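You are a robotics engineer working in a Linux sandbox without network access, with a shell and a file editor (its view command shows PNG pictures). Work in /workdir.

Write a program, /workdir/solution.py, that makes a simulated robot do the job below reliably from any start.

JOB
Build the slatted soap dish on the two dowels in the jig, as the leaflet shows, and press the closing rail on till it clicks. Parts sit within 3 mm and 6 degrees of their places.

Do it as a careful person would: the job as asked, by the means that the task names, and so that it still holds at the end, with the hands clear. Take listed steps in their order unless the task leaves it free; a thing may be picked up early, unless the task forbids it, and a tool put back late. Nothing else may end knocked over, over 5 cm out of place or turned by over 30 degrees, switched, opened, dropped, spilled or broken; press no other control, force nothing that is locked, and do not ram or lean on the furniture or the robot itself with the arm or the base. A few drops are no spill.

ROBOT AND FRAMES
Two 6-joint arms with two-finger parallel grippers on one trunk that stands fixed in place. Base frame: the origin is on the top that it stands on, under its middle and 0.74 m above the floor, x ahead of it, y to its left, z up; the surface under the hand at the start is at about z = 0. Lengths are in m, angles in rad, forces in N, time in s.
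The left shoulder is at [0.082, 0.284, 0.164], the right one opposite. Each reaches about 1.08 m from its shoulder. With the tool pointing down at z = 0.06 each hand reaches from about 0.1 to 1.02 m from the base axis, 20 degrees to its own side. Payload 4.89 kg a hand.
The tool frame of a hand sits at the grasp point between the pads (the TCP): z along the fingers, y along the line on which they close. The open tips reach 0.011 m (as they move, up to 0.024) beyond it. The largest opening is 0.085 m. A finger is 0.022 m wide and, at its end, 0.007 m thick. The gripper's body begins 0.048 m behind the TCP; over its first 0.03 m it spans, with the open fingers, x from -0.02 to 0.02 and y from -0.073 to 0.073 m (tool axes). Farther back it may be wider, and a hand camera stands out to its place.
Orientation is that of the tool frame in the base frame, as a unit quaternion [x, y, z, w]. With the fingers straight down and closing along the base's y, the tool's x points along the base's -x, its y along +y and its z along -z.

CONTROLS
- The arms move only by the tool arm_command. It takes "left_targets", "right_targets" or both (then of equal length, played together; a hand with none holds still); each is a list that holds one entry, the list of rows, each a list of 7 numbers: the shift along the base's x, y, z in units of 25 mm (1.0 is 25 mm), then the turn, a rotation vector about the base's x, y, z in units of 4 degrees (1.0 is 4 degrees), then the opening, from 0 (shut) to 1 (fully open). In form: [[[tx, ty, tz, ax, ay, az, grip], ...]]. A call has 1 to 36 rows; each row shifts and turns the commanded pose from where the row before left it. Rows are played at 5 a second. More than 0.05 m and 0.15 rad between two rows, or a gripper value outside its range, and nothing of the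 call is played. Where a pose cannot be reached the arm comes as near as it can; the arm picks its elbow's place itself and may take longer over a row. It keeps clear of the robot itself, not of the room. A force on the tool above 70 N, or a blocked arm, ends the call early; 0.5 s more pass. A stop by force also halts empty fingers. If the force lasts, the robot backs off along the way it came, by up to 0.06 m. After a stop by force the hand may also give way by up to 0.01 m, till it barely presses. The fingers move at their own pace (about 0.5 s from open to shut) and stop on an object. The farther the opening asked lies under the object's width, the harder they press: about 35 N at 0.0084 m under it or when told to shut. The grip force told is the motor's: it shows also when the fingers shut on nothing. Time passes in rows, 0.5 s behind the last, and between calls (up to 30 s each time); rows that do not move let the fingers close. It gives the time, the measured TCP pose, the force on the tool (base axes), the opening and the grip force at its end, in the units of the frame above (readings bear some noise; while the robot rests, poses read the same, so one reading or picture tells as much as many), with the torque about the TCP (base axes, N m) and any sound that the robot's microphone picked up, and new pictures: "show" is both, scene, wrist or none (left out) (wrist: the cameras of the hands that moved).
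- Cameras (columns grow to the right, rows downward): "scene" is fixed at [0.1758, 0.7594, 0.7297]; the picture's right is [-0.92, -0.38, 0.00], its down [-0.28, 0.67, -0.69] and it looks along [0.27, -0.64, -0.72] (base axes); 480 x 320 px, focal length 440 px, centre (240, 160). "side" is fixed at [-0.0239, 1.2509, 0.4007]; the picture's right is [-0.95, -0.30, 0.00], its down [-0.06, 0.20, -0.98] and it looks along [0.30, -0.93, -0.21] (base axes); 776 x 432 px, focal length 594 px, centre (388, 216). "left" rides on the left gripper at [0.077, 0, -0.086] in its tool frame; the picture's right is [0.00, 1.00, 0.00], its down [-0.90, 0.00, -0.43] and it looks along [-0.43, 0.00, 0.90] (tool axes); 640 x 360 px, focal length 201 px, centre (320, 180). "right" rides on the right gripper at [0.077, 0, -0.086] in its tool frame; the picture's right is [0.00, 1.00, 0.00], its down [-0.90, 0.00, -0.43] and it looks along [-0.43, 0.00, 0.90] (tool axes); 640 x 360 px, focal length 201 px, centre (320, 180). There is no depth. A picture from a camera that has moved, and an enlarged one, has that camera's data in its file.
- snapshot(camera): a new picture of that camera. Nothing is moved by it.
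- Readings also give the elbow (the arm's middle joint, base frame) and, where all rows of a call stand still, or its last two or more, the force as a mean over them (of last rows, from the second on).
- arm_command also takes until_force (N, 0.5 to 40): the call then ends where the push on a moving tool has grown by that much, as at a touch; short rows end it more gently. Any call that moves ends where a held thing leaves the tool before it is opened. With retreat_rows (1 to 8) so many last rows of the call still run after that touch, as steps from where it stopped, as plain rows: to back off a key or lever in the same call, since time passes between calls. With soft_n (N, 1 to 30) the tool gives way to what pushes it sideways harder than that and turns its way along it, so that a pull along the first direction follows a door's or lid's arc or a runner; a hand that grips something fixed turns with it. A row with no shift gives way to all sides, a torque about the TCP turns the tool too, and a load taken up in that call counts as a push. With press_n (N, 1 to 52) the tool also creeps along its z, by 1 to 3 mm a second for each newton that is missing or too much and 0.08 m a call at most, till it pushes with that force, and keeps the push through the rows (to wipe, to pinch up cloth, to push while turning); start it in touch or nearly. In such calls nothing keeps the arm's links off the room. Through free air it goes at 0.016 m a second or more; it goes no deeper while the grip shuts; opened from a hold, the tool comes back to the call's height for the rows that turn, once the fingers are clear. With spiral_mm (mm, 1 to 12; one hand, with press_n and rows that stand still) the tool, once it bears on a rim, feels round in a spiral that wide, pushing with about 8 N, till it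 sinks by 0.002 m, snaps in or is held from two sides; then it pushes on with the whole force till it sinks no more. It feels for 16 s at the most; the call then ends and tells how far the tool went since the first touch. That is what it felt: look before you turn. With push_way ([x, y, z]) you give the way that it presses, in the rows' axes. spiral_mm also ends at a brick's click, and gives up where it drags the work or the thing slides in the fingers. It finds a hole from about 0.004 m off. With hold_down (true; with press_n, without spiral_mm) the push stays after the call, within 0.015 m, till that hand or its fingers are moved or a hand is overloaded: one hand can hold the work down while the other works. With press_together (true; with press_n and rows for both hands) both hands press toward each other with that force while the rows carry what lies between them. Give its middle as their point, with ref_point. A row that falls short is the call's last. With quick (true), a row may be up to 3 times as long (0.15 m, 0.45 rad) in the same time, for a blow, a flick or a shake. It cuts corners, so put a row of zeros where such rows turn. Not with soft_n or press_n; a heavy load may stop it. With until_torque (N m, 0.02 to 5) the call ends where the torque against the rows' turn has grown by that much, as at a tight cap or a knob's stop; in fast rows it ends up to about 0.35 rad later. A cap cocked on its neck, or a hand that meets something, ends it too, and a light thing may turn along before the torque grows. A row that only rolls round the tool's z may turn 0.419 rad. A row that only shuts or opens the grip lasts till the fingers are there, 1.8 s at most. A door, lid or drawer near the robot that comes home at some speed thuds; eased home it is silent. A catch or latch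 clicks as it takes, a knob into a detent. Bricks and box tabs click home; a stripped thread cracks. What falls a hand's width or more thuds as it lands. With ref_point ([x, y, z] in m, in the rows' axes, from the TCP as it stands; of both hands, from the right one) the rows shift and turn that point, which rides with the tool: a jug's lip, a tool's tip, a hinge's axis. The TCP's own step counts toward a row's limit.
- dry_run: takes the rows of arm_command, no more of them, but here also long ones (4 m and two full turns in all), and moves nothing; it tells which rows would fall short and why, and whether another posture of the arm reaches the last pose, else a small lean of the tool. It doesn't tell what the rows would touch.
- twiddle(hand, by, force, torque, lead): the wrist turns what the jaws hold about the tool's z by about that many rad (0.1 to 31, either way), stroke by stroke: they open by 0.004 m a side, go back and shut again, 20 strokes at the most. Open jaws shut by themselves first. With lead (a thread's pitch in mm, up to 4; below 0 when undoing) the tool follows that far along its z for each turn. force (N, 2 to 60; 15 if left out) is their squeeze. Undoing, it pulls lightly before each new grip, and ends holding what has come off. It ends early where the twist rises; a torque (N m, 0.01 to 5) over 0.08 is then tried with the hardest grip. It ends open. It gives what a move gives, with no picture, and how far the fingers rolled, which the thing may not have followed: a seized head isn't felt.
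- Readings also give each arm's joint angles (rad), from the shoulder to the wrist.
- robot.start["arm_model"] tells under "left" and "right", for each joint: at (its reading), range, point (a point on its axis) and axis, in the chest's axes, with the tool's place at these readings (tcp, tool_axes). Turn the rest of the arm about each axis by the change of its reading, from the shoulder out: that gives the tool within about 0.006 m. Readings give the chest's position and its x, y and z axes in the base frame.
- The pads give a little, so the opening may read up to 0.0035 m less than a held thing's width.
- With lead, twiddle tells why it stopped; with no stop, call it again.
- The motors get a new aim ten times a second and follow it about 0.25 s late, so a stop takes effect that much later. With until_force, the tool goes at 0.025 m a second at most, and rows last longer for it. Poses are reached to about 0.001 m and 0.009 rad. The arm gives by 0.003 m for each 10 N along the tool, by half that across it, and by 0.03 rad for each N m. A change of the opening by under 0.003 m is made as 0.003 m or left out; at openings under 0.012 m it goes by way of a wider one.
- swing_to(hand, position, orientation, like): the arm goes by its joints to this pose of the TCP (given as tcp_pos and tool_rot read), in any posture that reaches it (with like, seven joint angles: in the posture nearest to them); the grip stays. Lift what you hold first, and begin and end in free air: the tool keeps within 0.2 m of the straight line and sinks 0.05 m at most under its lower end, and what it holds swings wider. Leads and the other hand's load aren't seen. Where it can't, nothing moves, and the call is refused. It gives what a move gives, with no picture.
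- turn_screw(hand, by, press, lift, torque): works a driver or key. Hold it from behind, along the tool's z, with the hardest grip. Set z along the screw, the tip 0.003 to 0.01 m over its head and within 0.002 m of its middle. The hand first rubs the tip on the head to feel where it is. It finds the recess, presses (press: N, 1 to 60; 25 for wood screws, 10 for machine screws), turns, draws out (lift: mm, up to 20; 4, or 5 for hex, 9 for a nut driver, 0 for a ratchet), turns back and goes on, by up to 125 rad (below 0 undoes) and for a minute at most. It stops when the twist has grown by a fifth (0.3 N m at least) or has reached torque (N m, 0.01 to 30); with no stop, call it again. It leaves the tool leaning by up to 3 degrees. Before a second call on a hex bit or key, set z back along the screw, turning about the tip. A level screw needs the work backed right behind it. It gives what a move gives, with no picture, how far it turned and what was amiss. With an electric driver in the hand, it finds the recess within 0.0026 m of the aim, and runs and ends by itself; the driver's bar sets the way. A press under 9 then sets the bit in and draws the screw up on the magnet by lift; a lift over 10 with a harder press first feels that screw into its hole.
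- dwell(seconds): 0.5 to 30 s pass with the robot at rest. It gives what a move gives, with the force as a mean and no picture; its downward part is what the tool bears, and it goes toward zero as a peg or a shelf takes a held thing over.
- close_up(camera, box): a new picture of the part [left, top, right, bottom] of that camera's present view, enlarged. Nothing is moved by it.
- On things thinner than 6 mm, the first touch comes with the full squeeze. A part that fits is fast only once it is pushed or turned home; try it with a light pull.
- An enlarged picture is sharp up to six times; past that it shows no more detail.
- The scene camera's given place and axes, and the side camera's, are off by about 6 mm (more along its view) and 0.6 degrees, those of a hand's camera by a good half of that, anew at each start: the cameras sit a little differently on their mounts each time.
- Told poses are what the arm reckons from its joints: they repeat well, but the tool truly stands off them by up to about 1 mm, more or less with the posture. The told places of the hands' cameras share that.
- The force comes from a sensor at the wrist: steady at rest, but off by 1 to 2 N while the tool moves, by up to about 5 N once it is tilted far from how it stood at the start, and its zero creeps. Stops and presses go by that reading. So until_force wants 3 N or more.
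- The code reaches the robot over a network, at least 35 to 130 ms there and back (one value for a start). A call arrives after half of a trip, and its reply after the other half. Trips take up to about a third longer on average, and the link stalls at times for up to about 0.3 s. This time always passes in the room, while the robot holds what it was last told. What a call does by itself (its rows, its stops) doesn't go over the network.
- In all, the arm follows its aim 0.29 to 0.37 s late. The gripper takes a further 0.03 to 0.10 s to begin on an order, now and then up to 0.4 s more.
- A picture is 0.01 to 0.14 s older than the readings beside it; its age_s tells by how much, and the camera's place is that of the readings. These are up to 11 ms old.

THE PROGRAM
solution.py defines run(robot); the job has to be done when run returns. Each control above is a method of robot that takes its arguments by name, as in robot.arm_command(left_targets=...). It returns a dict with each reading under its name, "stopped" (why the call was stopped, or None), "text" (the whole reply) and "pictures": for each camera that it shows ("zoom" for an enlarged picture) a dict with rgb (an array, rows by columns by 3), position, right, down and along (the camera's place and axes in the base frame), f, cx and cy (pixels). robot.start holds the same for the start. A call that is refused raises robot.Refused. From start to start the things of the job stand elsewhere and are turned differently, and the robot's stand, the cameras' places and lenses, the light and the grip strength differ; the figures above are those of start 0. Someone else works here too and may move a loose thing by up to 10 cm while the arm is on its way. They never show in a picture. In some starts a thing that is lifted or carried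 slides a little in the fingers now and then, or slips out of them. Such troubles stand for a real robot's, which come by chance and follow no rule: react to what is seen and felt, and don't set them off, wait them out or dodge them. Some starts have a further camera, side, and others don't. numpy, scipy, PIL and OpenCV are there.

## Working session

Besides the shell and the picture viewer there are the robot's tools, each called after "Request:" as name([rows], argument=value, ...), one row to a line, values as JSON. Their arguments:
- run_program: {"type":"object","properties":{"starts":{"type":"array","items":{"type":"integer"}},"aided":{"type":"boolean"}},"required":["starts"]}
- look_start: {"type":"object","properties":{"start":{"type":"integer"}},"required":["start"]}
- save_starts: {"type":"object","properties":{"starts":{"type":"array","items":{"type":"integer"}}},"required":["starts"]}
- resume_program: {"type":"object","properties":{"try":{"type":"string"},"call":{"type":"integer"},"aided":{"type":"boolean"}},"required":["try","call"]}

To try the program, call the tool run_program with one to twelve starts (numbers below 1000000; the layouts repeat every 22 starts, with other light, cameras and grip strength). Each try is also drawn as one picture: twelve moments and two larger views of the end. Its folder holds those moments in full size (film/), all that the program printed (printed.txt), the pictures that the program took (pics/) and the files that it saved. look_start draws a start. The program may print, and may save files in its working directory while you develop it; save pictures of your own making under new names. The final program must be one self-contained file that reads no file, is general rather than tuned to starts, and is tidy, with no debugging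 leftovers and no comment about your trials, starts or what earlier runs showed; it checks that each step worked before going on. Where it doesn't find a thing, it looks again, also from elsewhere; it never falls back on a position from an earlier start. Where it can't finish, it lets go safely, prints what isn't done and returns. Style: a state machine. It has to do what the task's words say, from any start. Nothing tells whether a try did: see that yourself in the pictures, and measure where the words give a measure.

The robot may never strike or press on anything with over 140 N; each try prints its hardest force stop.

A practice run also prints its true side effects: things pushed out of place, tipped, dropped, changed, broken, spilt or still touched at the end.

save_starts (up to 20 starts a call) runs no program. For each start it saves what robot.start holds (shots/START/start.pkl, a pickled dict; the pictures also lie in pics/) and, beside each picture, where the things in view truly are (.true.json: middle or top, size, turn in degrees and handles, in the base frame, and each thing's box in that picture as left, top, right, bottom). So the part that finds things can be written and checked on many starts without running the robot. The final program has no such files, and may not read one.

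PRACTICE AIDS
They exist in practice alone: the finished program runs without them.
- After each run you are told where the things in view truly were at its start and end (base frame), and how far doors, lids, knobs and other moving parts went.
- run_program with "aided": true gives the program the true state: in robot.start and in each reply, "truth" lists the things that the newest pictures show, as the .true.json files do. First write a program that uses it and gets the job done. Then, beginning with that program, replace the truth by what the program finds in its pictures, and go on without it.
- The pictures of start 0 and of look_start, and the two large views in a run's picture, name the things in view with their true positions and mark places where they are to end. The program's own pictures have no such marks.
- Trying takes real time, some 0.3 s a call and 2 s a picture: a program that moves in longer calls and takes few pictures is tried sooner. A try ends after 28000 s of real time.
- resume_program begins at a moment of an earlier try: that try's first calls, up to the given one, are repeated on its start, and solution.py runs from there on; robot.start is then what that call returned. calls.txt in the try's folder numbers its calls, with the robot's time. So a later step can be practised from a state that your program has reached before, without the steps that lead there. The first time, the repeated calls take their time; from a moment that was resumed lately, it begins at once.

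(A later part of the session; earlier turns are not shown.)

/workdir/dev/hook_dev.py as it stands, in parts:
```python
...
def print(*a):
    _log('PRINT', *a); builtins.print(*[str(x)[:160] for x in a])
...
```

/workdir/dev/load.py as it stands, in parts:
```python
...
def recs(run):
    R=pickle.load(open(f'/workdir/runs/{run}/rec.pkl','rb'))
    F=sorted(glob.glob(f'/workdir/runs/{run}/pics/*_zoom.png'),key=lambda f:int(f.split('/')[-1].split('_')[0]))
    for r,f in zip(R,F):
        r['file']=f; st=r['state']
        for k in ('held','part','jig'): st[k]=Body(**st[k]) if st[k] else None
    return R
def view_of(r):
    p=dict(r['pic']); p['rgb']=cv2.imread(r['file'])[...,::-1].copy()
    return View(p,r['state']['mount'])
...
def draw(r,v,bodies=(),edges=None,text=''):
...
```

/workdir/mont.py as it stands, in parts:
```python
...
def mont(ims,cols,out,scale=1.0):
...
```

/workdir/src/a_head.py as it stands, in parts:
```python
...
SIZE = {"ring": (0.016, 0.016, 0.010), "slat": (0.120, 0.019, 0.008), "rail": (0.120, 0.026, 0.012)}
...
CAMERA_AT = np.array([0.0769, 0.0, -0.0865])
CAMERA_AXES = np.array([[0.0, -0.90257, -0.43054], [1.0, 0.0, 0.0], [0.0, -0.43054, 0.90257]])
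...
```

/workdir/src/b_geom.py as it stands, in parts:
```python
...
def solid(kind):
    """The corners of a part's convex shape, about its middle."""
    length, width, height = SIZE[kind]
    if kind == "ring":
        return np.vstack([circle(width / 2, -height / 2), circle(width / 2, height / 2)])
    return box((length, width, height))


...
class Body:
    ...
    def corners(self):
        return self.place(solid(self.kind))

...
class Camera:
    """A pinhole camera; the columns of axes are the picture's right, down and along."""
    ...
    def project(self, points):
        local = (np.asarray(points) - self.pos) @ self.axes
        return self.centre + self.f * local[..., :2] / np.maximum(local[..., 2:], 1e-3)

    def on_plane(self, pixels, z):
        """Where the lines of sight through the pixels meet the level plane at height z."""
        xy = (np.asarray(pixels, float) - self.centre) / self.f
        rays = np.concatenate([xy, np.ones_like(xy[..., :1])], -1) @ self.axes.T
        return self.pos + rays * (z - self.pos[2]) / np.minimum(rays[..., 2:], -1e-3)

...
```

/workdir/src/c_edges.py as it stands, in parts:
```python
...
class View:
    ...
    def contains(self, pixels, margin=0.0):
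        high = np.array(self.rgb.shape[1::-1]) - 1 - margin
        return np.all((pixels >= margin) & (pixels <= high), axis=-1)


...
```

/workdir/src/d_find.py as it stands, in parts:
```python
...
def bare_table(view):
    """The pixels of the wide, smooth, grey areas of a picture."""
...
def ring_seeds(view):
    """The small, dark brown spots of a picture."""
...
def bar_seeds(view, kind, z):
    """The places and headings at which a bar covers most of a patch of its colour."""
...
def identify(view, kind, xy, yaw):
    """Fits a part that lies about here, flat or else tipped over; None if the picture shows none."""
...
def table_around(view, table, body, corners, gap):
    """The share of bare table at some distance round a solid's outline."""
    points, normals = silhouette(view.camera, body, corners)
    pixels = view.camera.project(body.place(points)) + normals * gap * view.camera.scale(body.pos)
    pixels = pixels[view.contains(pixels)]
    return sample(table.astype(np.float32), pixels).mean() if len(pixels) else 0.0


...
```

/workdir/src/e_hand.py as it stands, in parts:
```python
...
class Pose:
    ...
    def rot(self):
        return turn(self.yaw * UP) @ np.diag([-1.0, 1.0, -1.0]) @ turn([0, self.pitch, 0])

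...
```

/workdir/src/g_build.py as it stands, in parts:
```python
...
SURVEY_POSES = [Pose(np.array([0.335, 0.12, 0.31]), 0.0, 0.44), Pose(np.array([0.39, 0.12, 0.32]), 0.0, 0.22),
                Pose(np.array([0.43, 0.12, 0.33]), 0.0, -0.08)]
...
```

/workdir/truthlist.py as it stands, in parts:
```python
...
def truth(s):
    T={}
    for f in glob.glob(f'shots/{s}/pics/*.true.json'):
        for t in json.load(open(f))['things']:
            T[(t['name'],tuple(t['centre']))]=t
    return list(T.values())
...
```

```bash
cd /workdir && sed -n 1,32p runs/013_start4/log.txt | cut -c1-150; echo ...; sed -n 885,939p runs/013_start4/log.txt | cut -c1-200
```

```text
== make_room step 0 att 0
  #1 t4.0 r n=16  [ 349.7 -700.   380. ] F [0.6, 0.0, -1.3] w 0.0853  
== survey step 0 att 0
  #2 t4.9 l n=1  [556.5  71.  338.3] F [-0.2, 0.2, 0.0] w 0.0853  
  #3 t6.8 l n=6  [334.8 120.2 309.9] F [-0.7, -1.0, 2.6] w 0.0853  
  #4 pic 0
  #5 pic 1
  #6 t8.5 l n=2  [389.6 120.1 320.4] F [-0.1, -0.1, 0.6] w 0.0853  
  #7 pic 2
  #8 pic 3
  #9 t10.2 l n=3  [429.3 119.8 330.5] F [0.2, -0.3, -0.2] w 0.0853  
  #10 pic 4
  #11 pic 5
   jig jig [228.48  74.48  20.  ] yaw -89.6 tilt 0.0 sup 0.97
    ring [ 323.79 -205.56    5.  ] yaw -1.4 tilt 0.0 sup 1.00
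    ring [ 197.07 -168.07    5.  ] yaw 4.8 tilt 0.0 sup 1.00
    ring [ 117.36 -100.71    5.  ] yaw -0.3 tilt 0.0 sup 1.00
    ring [270.18 -59.77   5.  ] yaw -3.0 tilt 0.0 sup 1.00
    ring [173.37 -11.41   5.  ] yaw -6.2 tilt 0.0 sup 1.00
    ring [131.05  37.84   5.  ] yaw -5.0 tilt 0.0 sup 1.00
    ring [303.55  44.27   5.  ] yaw 1.4 tilt 0.0 sup 1.00
    ring [88.57 57.31  5.  ] yaw 11.5 tilt 0.0 sup 1.00
    ring [320.83 127.49   5.  ] yaw 0.1 tilt 0.0 sup 1.00
    slat [263.37 423.07   4.  ] yaw 85.2 tilt 0.0 sup 1.00
    rail [375.24 178.34   6.  ] yaw 108.2 tilt 0.0 sup 0.99
    slat [235.11 256.07   4.  ] yaw 88.6 tilt 0.0 sup 0.96
    slat [ 248.29 -108.86    4.  ] yaw 176.8 tilt 0.0 sup 0.93
    slat [104.52 185.47   4.  ] yaw 30.7 tilt 0.0 sup 0.92
== measure_jig step 0 att 0
  #12 t20.8 l n=15  [228.1 123.6 171. ] F [0.4, -0.1, 0.2] w 0.0853  
  #13 pic 6
  #14 t24.4 l n=14  [267.8  73.5 149.9] F [-0.4, -1.2, 2.3] w 0.0853  
...
  #582 t813.6 l n=14  [ 354.1 -179.9  338.7] F [0.0, -0.2, 1.9] w 0.0289  
  #583 pic 122
  #584 pic 123
  #585 t815.0 l n=2  [ 409.8 -180.2  350.2] F [0.8, -0.3, 1.5] w 0.0289  
  #586 pic 124
  #587 pic 125
  #588 t816.6 l n=3  [ 449.5 -180.4  360. ] F [0.8, -0.4, -0.3] w 0.0289  
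  #589 pic 126
  #590 pic 127
   jig jig [228.08  70.63  20.  ] yaw -90.0 tilt 0.1 sup 0.97
    rail [378.15 174.48   6.  ] yaw 108.0 tilt 0.0 sup 0.95
    ring [620.37 327.7    5.  ] yaw 1.9 tilt 0.0 sup 0.62
    ring [533.23 299.96   5.  ] yaw -1.7 tilt 0.0 sup 0.56
    slat [196.93  96.22   4.  ] yaw 90.1 tilt 0.0 sup 0.53
== choose step 13 att 0
    ring [620.37 327.7    5.  ] yaw 1.9 tilt 0.0 sup 0.62 yaw 0 pitch 0.00 off 0.000
== approach step 13 att 1
  #592 t826.6 l n=17  [599.5  70.1 287.3] F [0.2, 0.3, 4.9] w 0.0292 stopped in row 11 (left hand): the force on the tool passed its limit at 92 N (the readings are from after the 
    ring [620.37 327.7    5.  ] yaw 1.9 tilt 0.0 sup 0.62 yaw 0 pitch 0.00 off 0.000
PRINT approach, part 14: stopped in row 11 (left hand): the force on the tool passed its limit at 92 N (the readings are from after the stop); the commanded pose is now the measured one
== recover step 13 att 2
== survey step 13 att 2
  #593 t827.5 l n=1  [599.9  69.2 298. ] F [1.3, -0.2, -0.3] w 0.0289  
  #594 t829.4 l n=6  [434.4 170.  410.8] F [0.0, -0.7, 2.3] w 0.0289  
  #595 pic 128
  #596 pic 129
  #597 t830.8 l n=2  [489.7 170.2 419.9] F [0.3, -0.9, 1.3] w 0.0289  
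  #598 pic 130
  #599 pic 131
  #600 t832.5 l n=3  [529.8 170.1 430.7] F [0.7, 0.0, -0.5] w 0.0289  
  #601 pic 132
  #602 pic 133
   jig jig [228.08  70.63  20.  ] yaw -90.0 tilt 0.1 sup 0.97
    rail [377.34 173.96   6.  ] yaw 108.0 tilt 0.0 sup 1.00
    ring [191.59  99.07   5.  ] yaw 1.3 tilt 0.0 sup 0.58
    ring [512.29 470.93   5.  ] yaw 2.2 tilt 0.0 sup 0.54
== choose step 13 att 2
    ring [191.59  99.07   5.  ] yaw 1.3 tilt 0.0 sup 0.58 yaw 0 pitch 0.00 off 0.000
== approach step 13 att 3
  #604 t844.1 l n=13  [191.2  98.5 148.6] F [0.7, 0.0, 0.0] w 0.0289  
  #605 pic 134
    ring [191.59  99.07   5.  ] yaw 1.3 tilt 0.0 sup 0.58 yaw 0 pitch 0.00 off 0.000
PRINT approach, part 14: the ring is not where it was seen
== recover step 13 att 4
== survey step 13 att 4
PRINT no ring can be found or reached
   jig jig [228.08  70.63  20.  ] yaw -90.0 tilt 0.1 sup 0.97
    rail [377.34 173.96   6.  ] yaw 108.0 tilt 0.0 sup 1.00
    ring [191.59  99.07   5.  ] yaw 1.3 tilt 0.0 sup 0.58
    ring [512.29 470.93   5.  ] yaw 2.2 tilt 0.0 sup 0.54
== finish step 13 att 4
PRINT not put on: ring, rail
PRINT not done: the closing rail has not clicked home
  #606 t846.0 l n=4  [191.1  98.9 300.4] F [0.5, -0.2, 0.1] w 0.0289  
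END t 846.0 step 13 pressed False real 1125
```

```bash
cd /workdir && sed -n 1,62p runs/013_start6/log.txt | cut -c1-150; echo ...; sed -n 470,576p runs/013_start6/log.txt | cut -c1-160 | grep -v pic
```

```text
== make_room step 0 att 0
  #1 t3.6 r n=13  [ 350.2 -700.7  380.2] F [0.2, 0.2, -0.2] w 0.0851  
== survey step 0 att 0
  #2 t4.5 l n=1  [558.7  54.4 300. ] F [0.0, 0.0, -0.3] w 0.0851  
  #3 t6.7 l n=7  [334.7 119.7 310. ] F [0.1, -0.9, 0.2] w 0.0851  
  #4 pic 0
  #5 pic 1
  #6 t8.1 l n=2  [391.1 120.2 320.5] F [-0.4, -0.2, 0.3] w 0.0851  
  #7 pic 2
  #8 pic 3
  #9 t9.6 l n=3  [430.1 120.2 330.1] F [-0.1, 0.2, 0.3] w 0.0851  
  #10 pic 4
  #11 pic 5
   jig jig [459.72 -69.83  20.  ] yaw -91.4 tilt 0.0 sup 0.90
    ring [ 305.57 -161.95    5.  ] yaw 0.0 tilt 0.0 sup 1.00
    ring [ 255.3  -160.62    5.  ] yaw -0.7 tilt 0.0 sup 1.00
    ring [ 205.74 -109.97    5.  ] yaw -0.1 tilt 0.0 sup 1.00
    ring [ 276.79 -106.16    5.  ] yaw 4.2 tilt 0.0 sup 1.00
    ring [164.45 -64.99   5.  ] yaw 1.2 tilt 0.0 sup 1.00
    ring [295.2   70.94   5.  ] yaw 0.2 tilt 0.0 sup 1.00
    ring [206.59 203.92   5.  ] yaw 2.1 tilt 0.0 sup 1.00
    slat [240.85 311.94   4.  ] yaw 92.1 tilt 0.0 sup 1.00
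    ring [367.59 -23.85   5.  ] yaw 2.2 tilt 0.0 sup 1.00
    ring [339.97  50.     5.  ] yaw 0.1 tilt 0.0 sup 1.00
    ring [376.88  52.15   5.  ] yaw -0.1 tilt 0.0 sup 1.00
    slat [324.3  241.01   4.  ] yaw 79.8 tilt 0.0 sup 1.00
    slat [391.84 350.27   4.  ] yaw 100.1 tilt 0.0 sup 1.00
    slat [ 86.4  289.25   4.  ] yaw 117.6 tilt 0.0 sup 0.93
== measure_jig step 0 att 0
  #12 t20.8 l n=16  [461.  -20.9 171.6] F [-0.2, 0.4, 0.3] w 0.0851  
  #13 pic 6
  #14 t24.3 l n=14  [495.6 -63.6 155. ] F [-1.4, -0.7, 0.5] w 0.0851 stopped in row 14 (left hand): the arm was blocked; the commanded pose is now the
   jig jig [459.72 -69.83  20.  ] yaw -91.4 tilt 0.0 sup 0.90 mount [0. 0. 0.] [0. 0. 0.]
PRINT measure_jig, part 1: stopped in row 14 (left hand): the arm was blocked; the commanded pose is now the measured one
== recover step 0 att 1
== survey step 0 att 1
  #15 t25.8 l n=4  [495.7 -63.3 300.3] F [-0.2, -0.8, -0.1] w 0.0851  
  #16 t27.6 l n=6  [334.9  -9.4 279.2] F [0.3, -0.7, 0.4] w 0.0851  
  #17 pic 7
  #18 pic 8
  #19 t28.9 l n=2  [391.4 -10.1 290.2] F [-0.4, -0.4, -0.2] w 0.0851  
  #20 pic 9
  #21 pic 10
  #22 t30.5 l n=3  [431.1 -10.  300.3] F [-0.2, 0.1, 0.3] w 0.0851  
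  #23 pic 11
  #24 pic 12
   jig jig [226.08  69.51  20.  ] yaw -90.4 tilt 0.0 sup 0.82
    ring [ 257.14 -157.95    5.  ] yaw 0.8 tilt 0.0 sup 1.00
    ring [ 307.37 -159.33    5.  ] yaw 1.1 tilt 0.0 sup 1.00
    ring [ 207.47 -107.24    5.  ] yaw -4.2 tilt 0.0 sup 1.00
    ring [ 278.53 -103.44    5.  ] yaw -1.4 tilt 0.0 sup 1.00
    ring [166.23 -62.33   5.  ] yaw -2.7 tilt 0.0 sup 1.00
    ring [296.84  72.84   5.  ] yaw 0.2 tilt 0.0 sup 1.00
    ring [207.46 205.79   5.  ] yaw 1.8 tilt 0.0 sup 1.00
    slat [241.72 313.39   4.  ] yaw 92.1 tilt 0.0 sup 1.00
    ring [368.41 -20.84   5.  ] yaw 0.3 tilt 0.0 sup 1.00
    ring [340.81  52.53   5.  ] yaw -0.1 tilt 0.0 sup 1.00
    ring [377.75  54.75   5.  ] yaw -0.7 tilt 0.0 sup 1.00
    slat [325.21 243.82   4.  ] yaw 79.8 tilt 0.0 sup 1.00
    slat [ 87.38 291.32   4.  ] yaw 117.7 tilt 0.0 sup 0.99
    slat [392.86 352.29   4.  ] yaw 100.1 tilt 0.0 sup 0.99
    ring [405.23 298.55   8.  ] yaw 4.2 tilt 90.0 sup 0.69
...
  #288 t418.6 l n=5 {'until_force': 6} [298.5  73.9  25.4] F [-0.1, 0.0, 0.7] w 0.0289  
  #289 t419.9 l n=2  [298.5  73.9  25.5] F [-0.2, -0.3, 1.1] w 0.0156  
    held ring [-0.35  0.   20.43] yaw 15.3 tilt 0.3 sup 1.00 -> seen ring [-0.83  0.1  20.43] yaw 15.3 tilt 0.3 sup 0.91
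  #291 t421.6 l n=4  [298.2  73.9 150.1] F [0.2, -0.4, 0.3] w 0.0156  
== aim step 13 att 1
  #292 t427.1 l n=24  [240.1  30.  150.1] F [0.1, 0.0, 0.9] w 0.0156  
    held ring [-0.83  0.1  20.43] yaw 15.3 tilt 0.3 sup 0.91 -> seen ring [-1.    0.11 20.43] yaw 15.3 tilt 0.3 sup 1.00
== thread step 13 att 1
  #294 t428.1 l n=1  [227.7  29.6 150. ] F [0.2, -0.1, 0.7] w 0.0156  
  #295 t429.2 l n=2  [227.7  29.6 139.2] F [-0.5, -0.3, 0.7] w 0.0156  
    settle err [0.18 0.32 0.27] [0.23 0.11 0.  ]
  #296 t431.5 l n=8 {'until_force': 16} [227.8  29.4 130.3] F [-0.3, -0.1, 0.4] w 0.0156  
  #297 t432.8 l n=3 {'until_force': 16} [227.9  29.5 117. ] F [0.2, -0.2, 0.9] w 0.0156  
== release step 13 att 1
  #298 t434.1 l n=2  [227.9  29.4 117. ] F [0.2, -0.3, 1.0] w 0.0296  
  #299 t434.9 l n=1  [227.7  29.8 150.1] F [0.0, -0.1, -0.3] w 0.0296  
== choose step 14 att 0
    ring [297.54  73.85   5.  ] yaw -0.3 tilt 0.0 sup 1.00 yaw -165 pitch 0.00 off 0.000
== survey step 14 att 0
  #300 t436.4 l n=4  [227.1  29.6 300.3] F [0.3, 0.0, 0.1] w 0.0296  
  #301 t437.9 l n=4  [335.8 120.2 309.7] F [-0.3, -0.9, 0.9] w 0.0296  
  #304 t439.2 l n=2  [391.7 119.9 320.9] F [-0.1, -0.7, 0.7] w 0.0296  
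  #307 t440.8 l n=3  [430.  119.8 329.4] F [-0.2, 0.1, 0.1] w 0.0296  
   jig jig [228.11  69.94  20.  ] yaw -89.9 tilt 0.0 sup 0.98
    ring [ 280.76 -294.84    5.  ] yaw -0.4 tilt 0.0 sup 0.55
    ring [ 280.54 -347.19    5.  ] yaw -1.5 tilt 0.0 sup 0.53
== choose step 14 att 0
    ring [297.54  73.85   5.  ] yaw -0.3 tilt 0.0 sup 1.00 yaw -165 pitch 0.00 off 0.000
== survey step 14 att 0
  #310 t449.3 l n=1  [430.  120.1 329.2] F [-0.4, -0.2, 0.5] w 0.0296  
  #311 t451.2 l n=6  [335.5  -9.8 280.5] F [0.3, -0.8, 0.5] w 0.0296  
  #314 t452.5 l n=2  [391.   -9.5 290.3] F [-0.2, -0.7, 0.2] w 0.0296  
  #317 t454.1 l n=3  [431.2  -9.8 299.8] F [0.0, 0.0, 0.2] w 0.0296  
   jig jig [228.11  69.94  20.  ] yaw -89.9 tilt 0.0 sup 0.98
    slat [194.87  75.54   4.  ] yaw 89.7 tilt 0.0 sup 0.52
== choose step 14 att 0
    ring [297.54  73.85   5.  ] yaw -0.3 tilt 0.0 sup 1.00 yaw -165 pitch 0.00 off 0.000
== survey step 14 att 0
  #320 t462.2 l n=1  [431.  -10.  299.8] F [-0.3, -0.3, 0.5] w 0.0296  
  #321 t464.5 l n=8  [365.2 250.5 280.3] F [0.5, -1.1, 0.6] w 0.0296  
  #324 t465.8 l n=2  [421.2 250.1 289.5] F [-0.1, -0.9, 0.4] w 0.0296  
  #327 t467.3 l n=3  [460.9 250.1 300.1] F [-0.4, -0.5, 0.6] w 0.0296  
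   jig jig [228.11  69.94  20.  ] yaw -89.9 tilt 0.0 sup 0.98
    ring [193.92  69.12   5.  ] yaw 4.9 tilt 0.0 sup 0.54
    ring [ 560.47 -204.53    8.  ] yaw -11.1 tilt 90.0 sup 0.54
== choose step 14 att 0
    ring [297.54  73.85   5.  ] yaw -0.3 tilt 0.0 sup 1.00 yaw -165 pitch 0.00 off 0.000
== survey step 14 att 0
  #330 t474.6 l n=1  [460.9 250.2 300.2] F [-0.5, -0.1, 0.5] w 0.0296  
  #331 t478.1 l n=14  [ 355.1 -179.9  339.3] F [0.3, -1.2, 0.7] w 0.0296  
  #334 t479.4 l n=2  [ 410.9 -180.1  350.1] F [-0.4, -0.5, 0.9] w 0.0296  
  #337 t480.9 l n=3  [ 450.8 -180.   360.5] F [-0.4, -0.3, 0.6] w 0.0296  
   jig jig [228.11  69.94  20.  ] yaw -89.9 tilt 0.0 sup 0.98
== choose step 14 att 0
    ring [297.54  73.85   5.  ] yaw -0.3 tilt 0.0 sup 1.00 yaw -165 pitch 0.00 off 0.000
== survey step 14 att 0
  #340 t489.6 l n=1  [ 450.7 -180.3  359.6] F [-0.1, 0.0, 0.7] w 0.0296  
  #341 t492.3 l n=10  [436.  170.1 410.1] F [-0.2, -1.3, 1.2] w 0.0296  
  #344 t493.6 l n=2  [490.8 170.3 420.2] F [-0.1, -0.1, 0.5] w 0.0296  
  #347 t495.1 l n=3  [530.7 170.  430.1] F [-0.2, -0.3, 0.3] w 0.0296  
   jig jig [228.11  69.94  20.  ] yaw -89.9 tilt 0.0 sup 0.98
    ring [ 547.19 -193.81    5.  ] yaw -1.4 tilt 0.0 sup 0.62
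    ring [ 622.74 -287.88    5.  ] yaw 0.4 tilt 0.0 sup 0.58
== choose step 14 att 0
    ring [297.54  73.85   5.  ] yaw -0.3 tilt 0.0 sup 1.00 yaw -165 pitch 0.00 off 0.000
== survey step 14 att 0
PRINT no rail can be found or reached
   jig jig [228.11  69.94  20.  ] yaw -89.9 tilt 0.0 sup 0.98
    ring [ 547.19 -193.81    5.  ] yaw -1.4 tilt 0.0 sup 0.62
    ring [ 622.74 -287.88    5.  ] yaw 0.4 tilt 0.0 sup 0.58
== finish step 14 att 0
PRINT not put on: rail
PRINT not done: the closing rail has not clicked home
  #350 t505.4 l n=4  [530.5 169.2 298.9] F [0.1, 0.1, 1.1] w 0.0296  
END t 505.4 step 14 pressed False real 813
```

```bash
cd /workdir && cat > dev/t_s.py <<'E'
exec(open('dev/load.py').read())
run=sys.argv[1]; idx=[int(a) for a in sys.argv[2:]]
R=recs(run)
ims=[draw(R[i],view_of(R[i]),text=str(i)) for i in idx]
mont(ims,2,'/tmp/m.png',1.0)
E
python3 dev/t_s.py 013_start6 0 1 2 3 4 5; cat mont.py | head -20; cat truthlist.py | head -30
```

```text
import sys,cv2,numpy as np
def mont(ims,cols,out,scale=1.0):
    h=max(i.shape[0] for i in ims);w=max(i.shape[1] for i in ims)
    rows=(len(ims)+cols-1)//cols
    W=np.zeros((h*rows,w*cols,3),np.uint8)
    for k,i in enumerate(ims):
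        if i.ndim==2: i=np.dstack([i]*3)
        W[(k//cols)*h:(k//cols)*h+i.shape[0],(k%cols)*w:(k%cols)*w+i.shape[1]]=i
    if scale!=1: W=cv2.resize(W,None,fx=scale,fy=scale,interpolation=cv2.INTER_AREA)
    cv2.imwrite(out,W)
if __name__=='__main__':
    ims=[]
    for f in sys.argv[4:]:
        i=cv2.imread(f); cv2.putText(i,f.split('/')[-1][:-4],(3,14),0,.5,(0,255,255)); ims.append(i)
    mont(ims,int(sys.argv[2]),sys.argv[1],float(sys.argv[3]))
import json,glob,collections,numpy as np
def truth(s):
    T={}
    for f in glob.glob(f'shots/{s}/pics/*.true.json'):
        for t in json.load(open(f))['things']:
            T[(t['name'],tuple(t['centre']))]=t
    return list(T.values())
if __name__=='__main__':
    allp=collections.defaultdict(list)
    for s in range(24):
        T=truth(s)
        c=collections.Counter(t['name'] for t in T)
        print(s,dict(c))
        for t in T: allp[t['name']].append(t['centre']+t['size']+[t['yaw'],t['tilt']])
    for k,v in allp.items():
        v=np.array(v); print(k,len(v),v.min(0),v.max(0))
```

View /tmp/m.png

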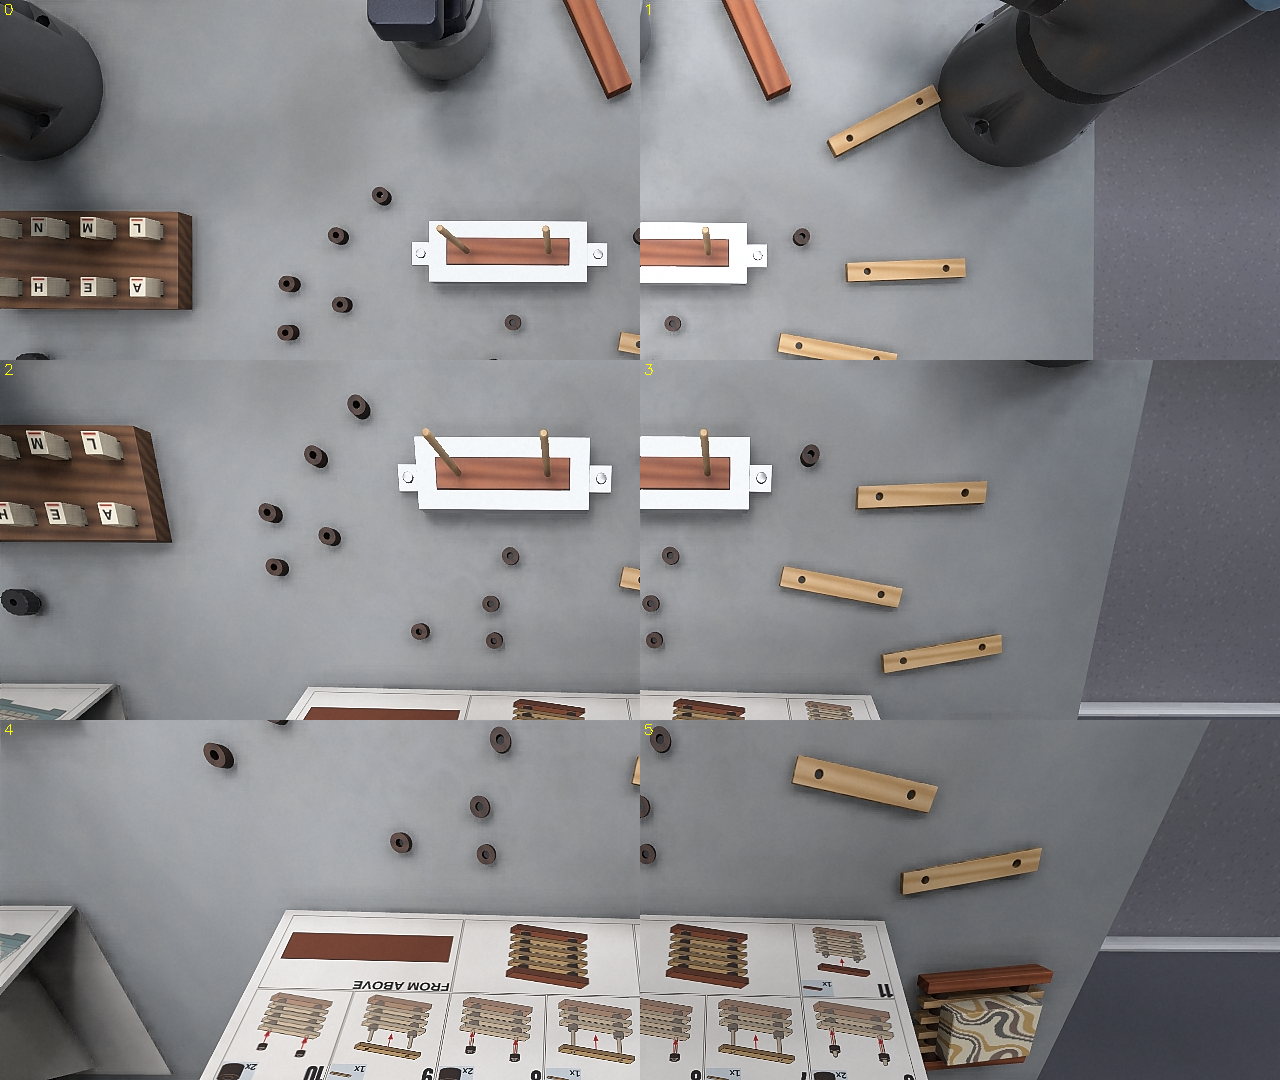

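```bash
cd /workdir && python3 dev/t_s.py 013_start4 0 104 110 116 122 128 && python3 - <<'E'
exec(open('dev/load.py').read())
for p in SURVEY_POSES:
    c=Camera(p.pos+p.rot@CAMERA_AT,p.rot@CAMERA_AXES,201.,np.array([320.,180.]))
    print(c.pos, c.on_plane(np.array([[320,0],[320,15],[320,195],[320,230],[40,15],[600,15],[40,195],[600,195]]),0)[:,:2].round(2).tolist())
E
python3 -c "
import cv2
a=cv2.imread('/workdir/shots/4/pics/000_scene.png'); b=cv2.imread('/workdir/shots/0/pics/000_side.png')
print(a.shape,b.shape)"; ls shots/4/pics
```

```text
[0.3  0.12 0.42] [[-0.07, 0.12], [-0.04, 0.12], [0.34, 0.12], [0.41, 0.12], [-0.04, -0.46], [-0.04, 0.7], [0.34, -0.47], [0.34, 0.71]]
[0.33 0.12 0.42] [[0.1, 0.12], [0.12, 0.12], [0.46, 0.12], [0.55, 0.12], [0.12, -0.39], [0.12, 0.63], [0.46, -0.49], [0.46, 0.73]]
[0.35 0.12 0.41] [[0.26, 0.12], [0.28, 0.12], [0.63, 0.12], [0.74, 0.12], [0.28, -0.33], [0.28, 0.57], [0.63, -0.57], [0.63, 0.81]]
(320, 480, 3) (432, 776, 3)
000_left.json
000_left.png
000_left.true.json
000_right.json
000_right.png
000_right.true.json
000_scene.json
000_scene.png
000_scene.true.json
000_side.json
000_side.png
000_side.true.json
```

View /tmp/m.png

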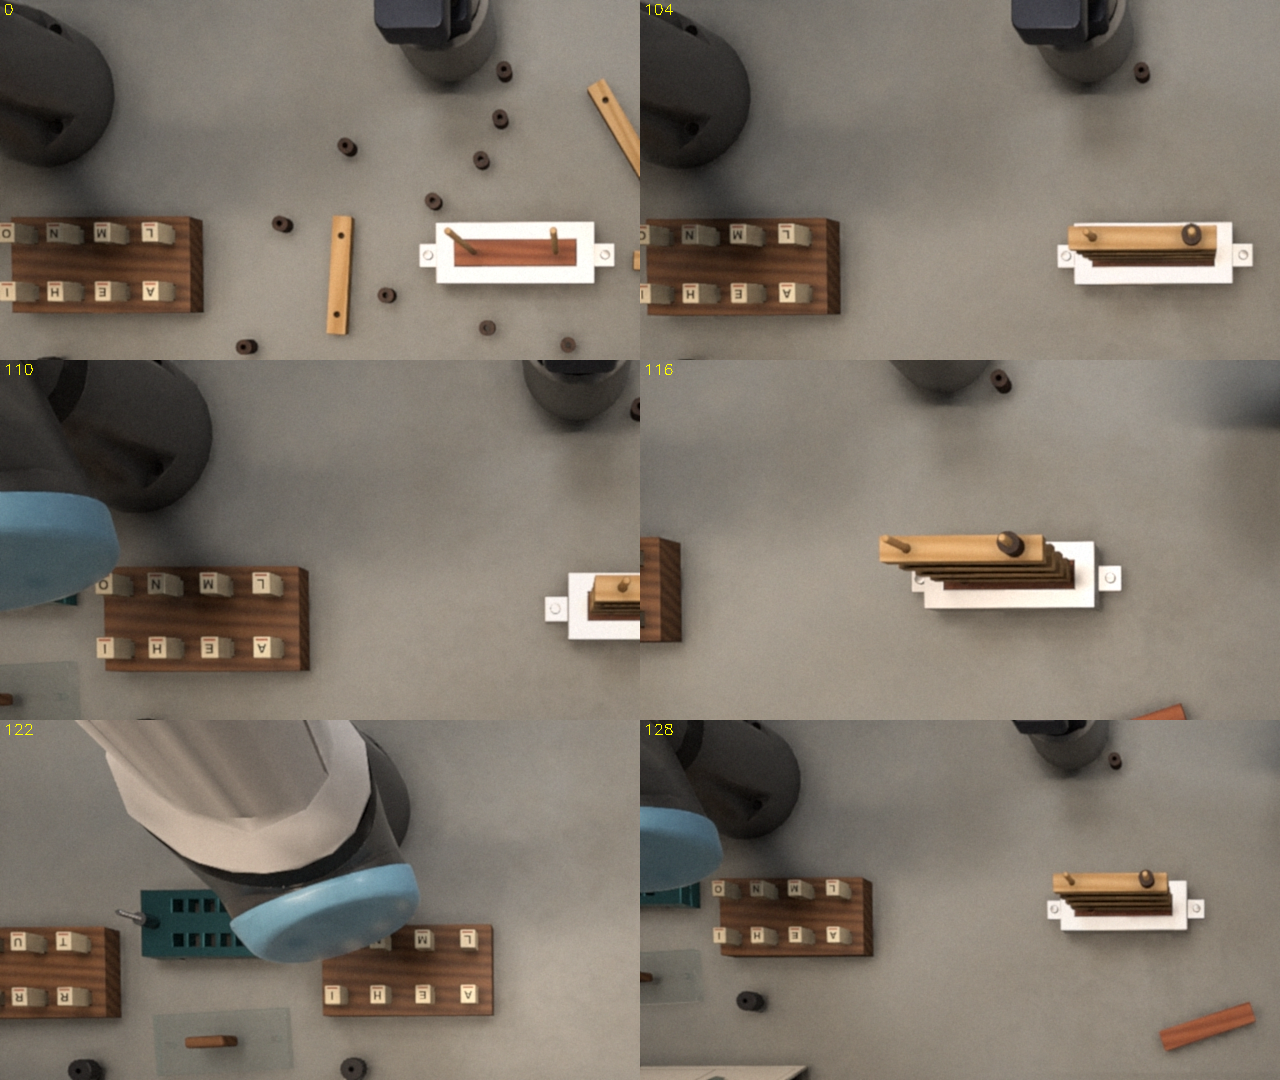

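```bash
cd /workdir && cat dev/t_find.py | head -30; cat > dev/t_cand.py <<'E'
exec(open('dev/load.py').read())
from truthlist import truth
from multiprocessing import Pool
NAME={'ring':'ring','slat':'slat','rail':'rail'}
def work(a):
    run,i=a; R=recs(run); r=R[i]; v=view_of(r); tab=bare_table(v); s=int(run.split('start')[1])
    T=truth(s%22 if s>23 else s); out=[]
    for kind in SIZE:
        for xy,yaw in ring_seeds(v) if kind=='ring' else bar_seeds(v,kind,SIZE[kind][2]/2):
            p=identify(v,kind,xy,yaw)
            if p is None: continue
            ta=table_around(v,tab,p,solid(kind),0.010); tb=table_around(v,tab,p,solid(kind),0.006)
            d=min([np.hypot(*(np.array(t['centre'][:2])-p.pos[:2])) for t in T if kind in t['name'] and t['size'][2]<.02]+[9])
            out.append((run,i,kind,p.pos[:2].round(3).tolist(),p.is_flat,round(p.support,2),round(ta,2),round(tb,2),d<.015,bool(v.contains(v.camera.project(p.corners()),1).all())))
    return out
if __name__=='__main__':
    jobs=[(run,i) for run in sys.argv[1:] for i,r in enumerate(recs(run)) if r['state']['name']=='survey']
    with Pool(8) as P: res=sum(P.map(work,jobs),[])
    pickle.dump(res,open('/tmp/cand.pkl','wb'))
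    print(len(jobs),len(res))
    for x in res:
        if x[8] and (x[5]<.8 or x[6]<.72) and x[9]: print('TRUE ',*x[:8])
    for x in res:
        if not x[8] and x[6]>.25 and x[5]>.6 and x[9]: print('false',*x[:8])
E
nproc; python3 -c "
from truthlist import truth
print({t['name'] for t in truth(4)})"; time python3 dev/t_cand.py 013_start1 013_start2 013_start3 013_start4 013_start5 013_start6 012_start0
```

```text
exec(open('dev/load.py').read())
from truthlist import truth
for s in range(12):
    L=pickle.load(open(f'runs/009_start{s}/log.pkl','rb'))
    T=[t for t in truth(s if s else 22) if t['name'].split()[-1] in SIZE and 'dowel' not in t['name']]
    t0=time.time(); P=[];J=[]
    for l in L:
        if l['tag']!='survey': continue
        v=View(l['pic'],np.zeros(6)); tb=bare_table(v)
        P+=find_parts(v,tb,SIZE); J+=find_jigs(v,tb)
    P=distinct(P); t0=time.time()-t0
    miss=[];used=set();err=[]
    for t in T:
        k=t['name'].split()[-1]
        d=[np.linalg.norm(p.pos[:2]-t['centre'][:2]) if p.kind==k else 9 for p in P]; i=int(np.argmin(d))
        if d[i]<.015: used.add(i); err.append(d[i])
        else: miss.append((k,t['centre'][:2]))
    print(s,'%.1fs'%t0,len(T),'err %.1f'%(max(err)*1e3),'minsup %.2f'%min(P[i].support for i in used),'miss',miss,'extra',[(p.kind,p.pos,round(p.support,2)) for i,p in enumerate(P) if i not in used],'tipped',[(p.kind,round(p.support,2)) for p in P if not p.is_flat],'jig',[(round(j.support,2)) for j in J])
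2
{'leaflet', 'closing rail', 'spacer ring', 'dish slat'}
180 1058
TRUE  013_start3 52 rail [0.177, 0.123] True 0.79 0.74 0.64
TRUE  013_start3 53 rail [0.177, 0.124] True 0.77 0.75 0.59
TRUE  013_start3 54 rail [0.178, 0.124] True 0.66 0.77 0.6
TRUE  013_start3 55 rail [0.178, 0.124] True 0.66 0.75 0.62
TRUE  013_start3 72 rail [0.178, 0.124] True 0.77 0.74 0.6
TRUE  013_start3 73 rail [0.178, 0.124] True 0.78 0.75 0.59
TRUE  013_start3 74 rail [0.178, 0.123] True 0.66 0.76 0.64
TRUE  013_start3 75 rail [0.178, 0.123] True 0.66 0.75 0.6
TRUE  013_start4 0 ring [0.04, 0.061] True 1.0 0.54 0.38
TRUE  013_start4 1 ring [0.04, 0.061] True 1.0 0.54 0.36
TRUE  013_start4 3 slat [0.261, 0.423] True 1.0 0.7 0.55
TRUE  013_start4 33 ring [0.043, 0.059] True 1.0 0.54 0.4
TRUE  013_start4 34 ring [0.043, 0.059] True 1.0 0.54 0.37
TRUE  013_start4 57 ring [0.044, 0.059] True 1.0 0.54 0.38
TRUE  013_start4 58 ring [0.043, 0.059] True 1.0 0.54 0.39
TRUE  013_start4 104 ring [0.044, 0.059] True 1.0 0.51 0.37
TRUE  013_start4 105 ring [0.044, 0.059] True 1.0 0.52 0.38
TRUE  013_start4 111 ring [0.044, 0.059] True 1.0 0.59 0.43
TRUE  013_start4 116 ring [0.043, 0.059] True 1.0 0.53 0.38
TRUE  013_start4 123 ring [0.043, 0.06] True 1.0 0.5 0.43
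TRUE  013_start4 128 ring [0.043, 0.059] True 1.0 0.48 0.26
false 013_start1 2 ring [0.381, -0.351] False 0.73 0.42 0.38
false 013_start1 2 ring [0.291, -0.344] False 0.69 0.36 0.36
false 013_start1 2 ring [0.381, -0.295] False 0.64 0.37 0.4
false 013_start1 2 ring [0.291, -0.239] False 0.65 0.35 0.35
false 013_start1 48 slat [0.251, 0.084] True 0.99 1.0 0.87
false 013_start1 50 slat [0.251, 0.084] True 1.0 1.0 0.84
false 013_start1 52 ring [0.385, -0.34] False 0.61 0.33 0.34
false 013_start1 52 ring [0.384, -0.239] False 0.66 0.27 0.07
false 013_start2 0 ring [0.298, -0.39] False 0.85 0.52 0.5
false 013_start2 2 ring [0.298, -0.389] False 0.76 0.5 0.48
false 013_start2 2 ring [0.386, -0.389] False 0.78 0.52 0.52
false 013_start2 2 ring [0.386, -0.334] False 0.65 0.38 0.38
false 013_start2 4 ring [0.385, -0.347] False 0.65 0.41 0.38
false 013_start2 53 ring [0.296, -0.381] False 0.81 0.48 0.48
false 013_start2 53 ring [0.296, -0.332] False 0.69 0.35 0.35
false 013_start2 53 ring [0.296, -0.239] False 0.67 0.33 0.33
false 013_start2 55 ring [0.296, -0.381] False 0.87 0.5 0.5
false 013_start2 55 ring [0.296, -0.332] False 0.71 0.36 0.36
false 013_start3 2 ring [0.33, -0.332] False 0.85 0.52 0.52
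false 013_start3 5 rail [0.551, 0.5] True 0.73 0.53 0.44
false 013_start3 52 ring [0.244, -0.332] False 0.77 0.5 0.5
false 013_start3 54 ring [0.332, -0.33] False 0.85 0.52 0.52
false 013_start3 54 ring [0.332, -0.28] False 0.65 0.35 0.35
false 013_start3 55 ring [0.365, 0.291] False 1.0 1.0 0.74
false 013_start3 57 ring [0.365, 0.29] False 1.0 0.91 0.76
false 013_start3 72 ring [0.245, -0.331] False 0.81 0.5 0.5
false 013_start3 73 ring [0.311, 0.23] True 0.62 0.45 0.3
false 013_start3 74 ring [0.332, -0.331] False 0.85 0.52 0.48
false 013_start3 74 ring [0.332, -0.276] False 0.62 0.29 0.0
false 013_start3 74 ring [0.334, 0.115] False 1.0 1.0 1.0
false 013_start3 75 ring [0.334, 0.115] False 1.0 1.0 0.99
false 013_start3 75 ring [0.365, 0.291] False 1.0 1.0 0.79
false 013_start3 76 ring [0.334, 0.115] False 1.0 1.0 1.0
false 013_start3 77 ring [0.334, 0.115] False 1.0 1.0 0.98
false 013_start3 77 ring [0.365, 0.291] False 1.0 0.85 0.73
false 013_start3 77 rail [0.544, 0.493] False 0.89 0.57 0.46
false 013_start4 5 rail [0.498, 0.404] True 0.66 0.51 0.41
false 013_start4 33 ring [0.28, -0.299] False 0.62 0.35 0.27
false 013_start4 34 slat [0.289, 0.211] True 0.98 1.0 0.73
false 013_start4 36 slat [0.289, 0.21] True 0.99 1.0 0.68
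false 013_start4 38 rail [0.5, 0.393] True 0.78 0.51 0.41
false 013_start4 57 ring [0.278, 0.037] True 1.0 1.0 0.96
false 013_start4 59 ring [0.279, 0.036] True 1.0 0.95 0.95
false 013_start4 62 rail [0.499, 0.401] True 0.64 0.54 0.47
false 013_start4 109 rail [0.498, 0.402] True 0.68 0.54 0.42
false 013_start4 121 rail [0.499, 0.392] True 0.73 0.62 0.55
false 013_start5 0 ring [0.197, -0.37] False 0.61 0.36 0.34
false 013_start5 5 rail [0.501, 0.397] True 0.71 0.53 0.47
false 013_start5 57 rail [0.499, 0.402] True 0.75 0.54 0.41
false 013_start6 5 rail [0.492, 0.392] False 0.92 0.56 0.45
false 013_start6 9 ring [0.272, -0.446] True 0.67 0.48 0.45
false 013_start6 10 ring [0.405, 0.299] False 0.69 0.66 0.27
false 013_start6 12 rail [0.493, 0.394] False 0.86 0.58 0.53
false 013_start6 70 rail [0.5, 0.393] True 0.71 0.56 0.46
false 013_start6 71 ring [0.281, -0.432] False 0.76 0.52 0.51
false 013_start6 73 ring [0.28, -0.434] True 0.68 0.49 0.44
false 013_start6 76 rail [0.493, 0.392] False 0.86 0.58 0.54
false 013_start6 82 rail [0.499, 0.392] True 0.75 0.61 0.52
false 013_start6 89 ring [0.279, -0.431] True 0.79 0.42 0.41
false 013_start6 92 rail [0.493, 0.393] False 0.93 0.56 0.47
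false 013_start6 94 rail [0.499, 0.398] True 0.61 0.54 0.5
false 012_start0 0 ring [0.295, -0.371] False 0.85 0.48 0.48
false 012_start0 0 ring [0.295, -0.323] False 0.69 0.35 0.35
false 012_start0 0 ring [0.295, -0.23] False 0.67 0.33 0.19
false 012_start0 1 slat [0.075, 0.217] True 0.99 0.96 0.61
false 012_start0 2 ring [0.296, -0.37] False 0.83 0.53 0.49
false 012_start0 2 ring [0.382, -0.37] False 0.77 0.5 0.48
false 012_start0 2 ring [0.381, -0.317] False 0.68 0.36 0.23
false 012_start0 4 ring [0.384, -0.37] False 0.75 0.48 0.5
false 012_start0 4 ring [0.385, -0.231] False 0.61 0.41 0.39
false 012_start0 60 ring [0.296, -0.381] False 0.85 0.5 0.5
false 012_start0 60 ring [0.296, -0.335] False 0.68 0.32 0.18
false 012_start0 60 ring [0.296, -0.287] False 0.67 0.33 0.33
false 012_start0 62 ring [0.295, -0.38] False 0.83 0.52 0.49
false 012_start0 62 ring [0.295, -0.33] False 0.67 0.33 0.33
false 012_start0 64 ring [0.383, -0.38] False 0.75 0.43 0.48
false 012_start0 66 ring [0.295, -0.38] False 0.85 0.5 0.5
false 012_start0 66 ring [0.295, -0.33] False 0.64 0.32 0.32
false 012_start0 66 ring [0.295, -0.279] False 0.62 0.33 0.33
false 012_start0 66 ring [0.295, -0.241] False 0.67 0.33 0.33
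false 012_start0 70 ring [0.294, -0.38] False 0.72 0.47 0.54
false 012_start0 70 ring [0.382, -0.38] False 0.68 0.52 0.52
false 012_start0 74 ring [0.294, -0.242] False 0.66 0.43 0.4
false 012_start0 77 rail [0.6, 0.442] True 0.75 0.63 0.4
false 012_start0 80 ring [0.295, -0.378] False 0.75 0.51 0.5
false 012_start0 80 ring [0.382, -0.379] False 0.79 0.5 0.5
false 012_start0 82 ring [0.381, -0.379] False 0.79 0.5 0.5
false 012_start0 86 ring [0.38, -0.382] True 0.67 0.43 0.42
false 012_start0 89 rail [0.598, 0.45] True 0.66 0.53 0.39
real	5m17.192s
user	9m25.482s
sys	0m25.524s
```

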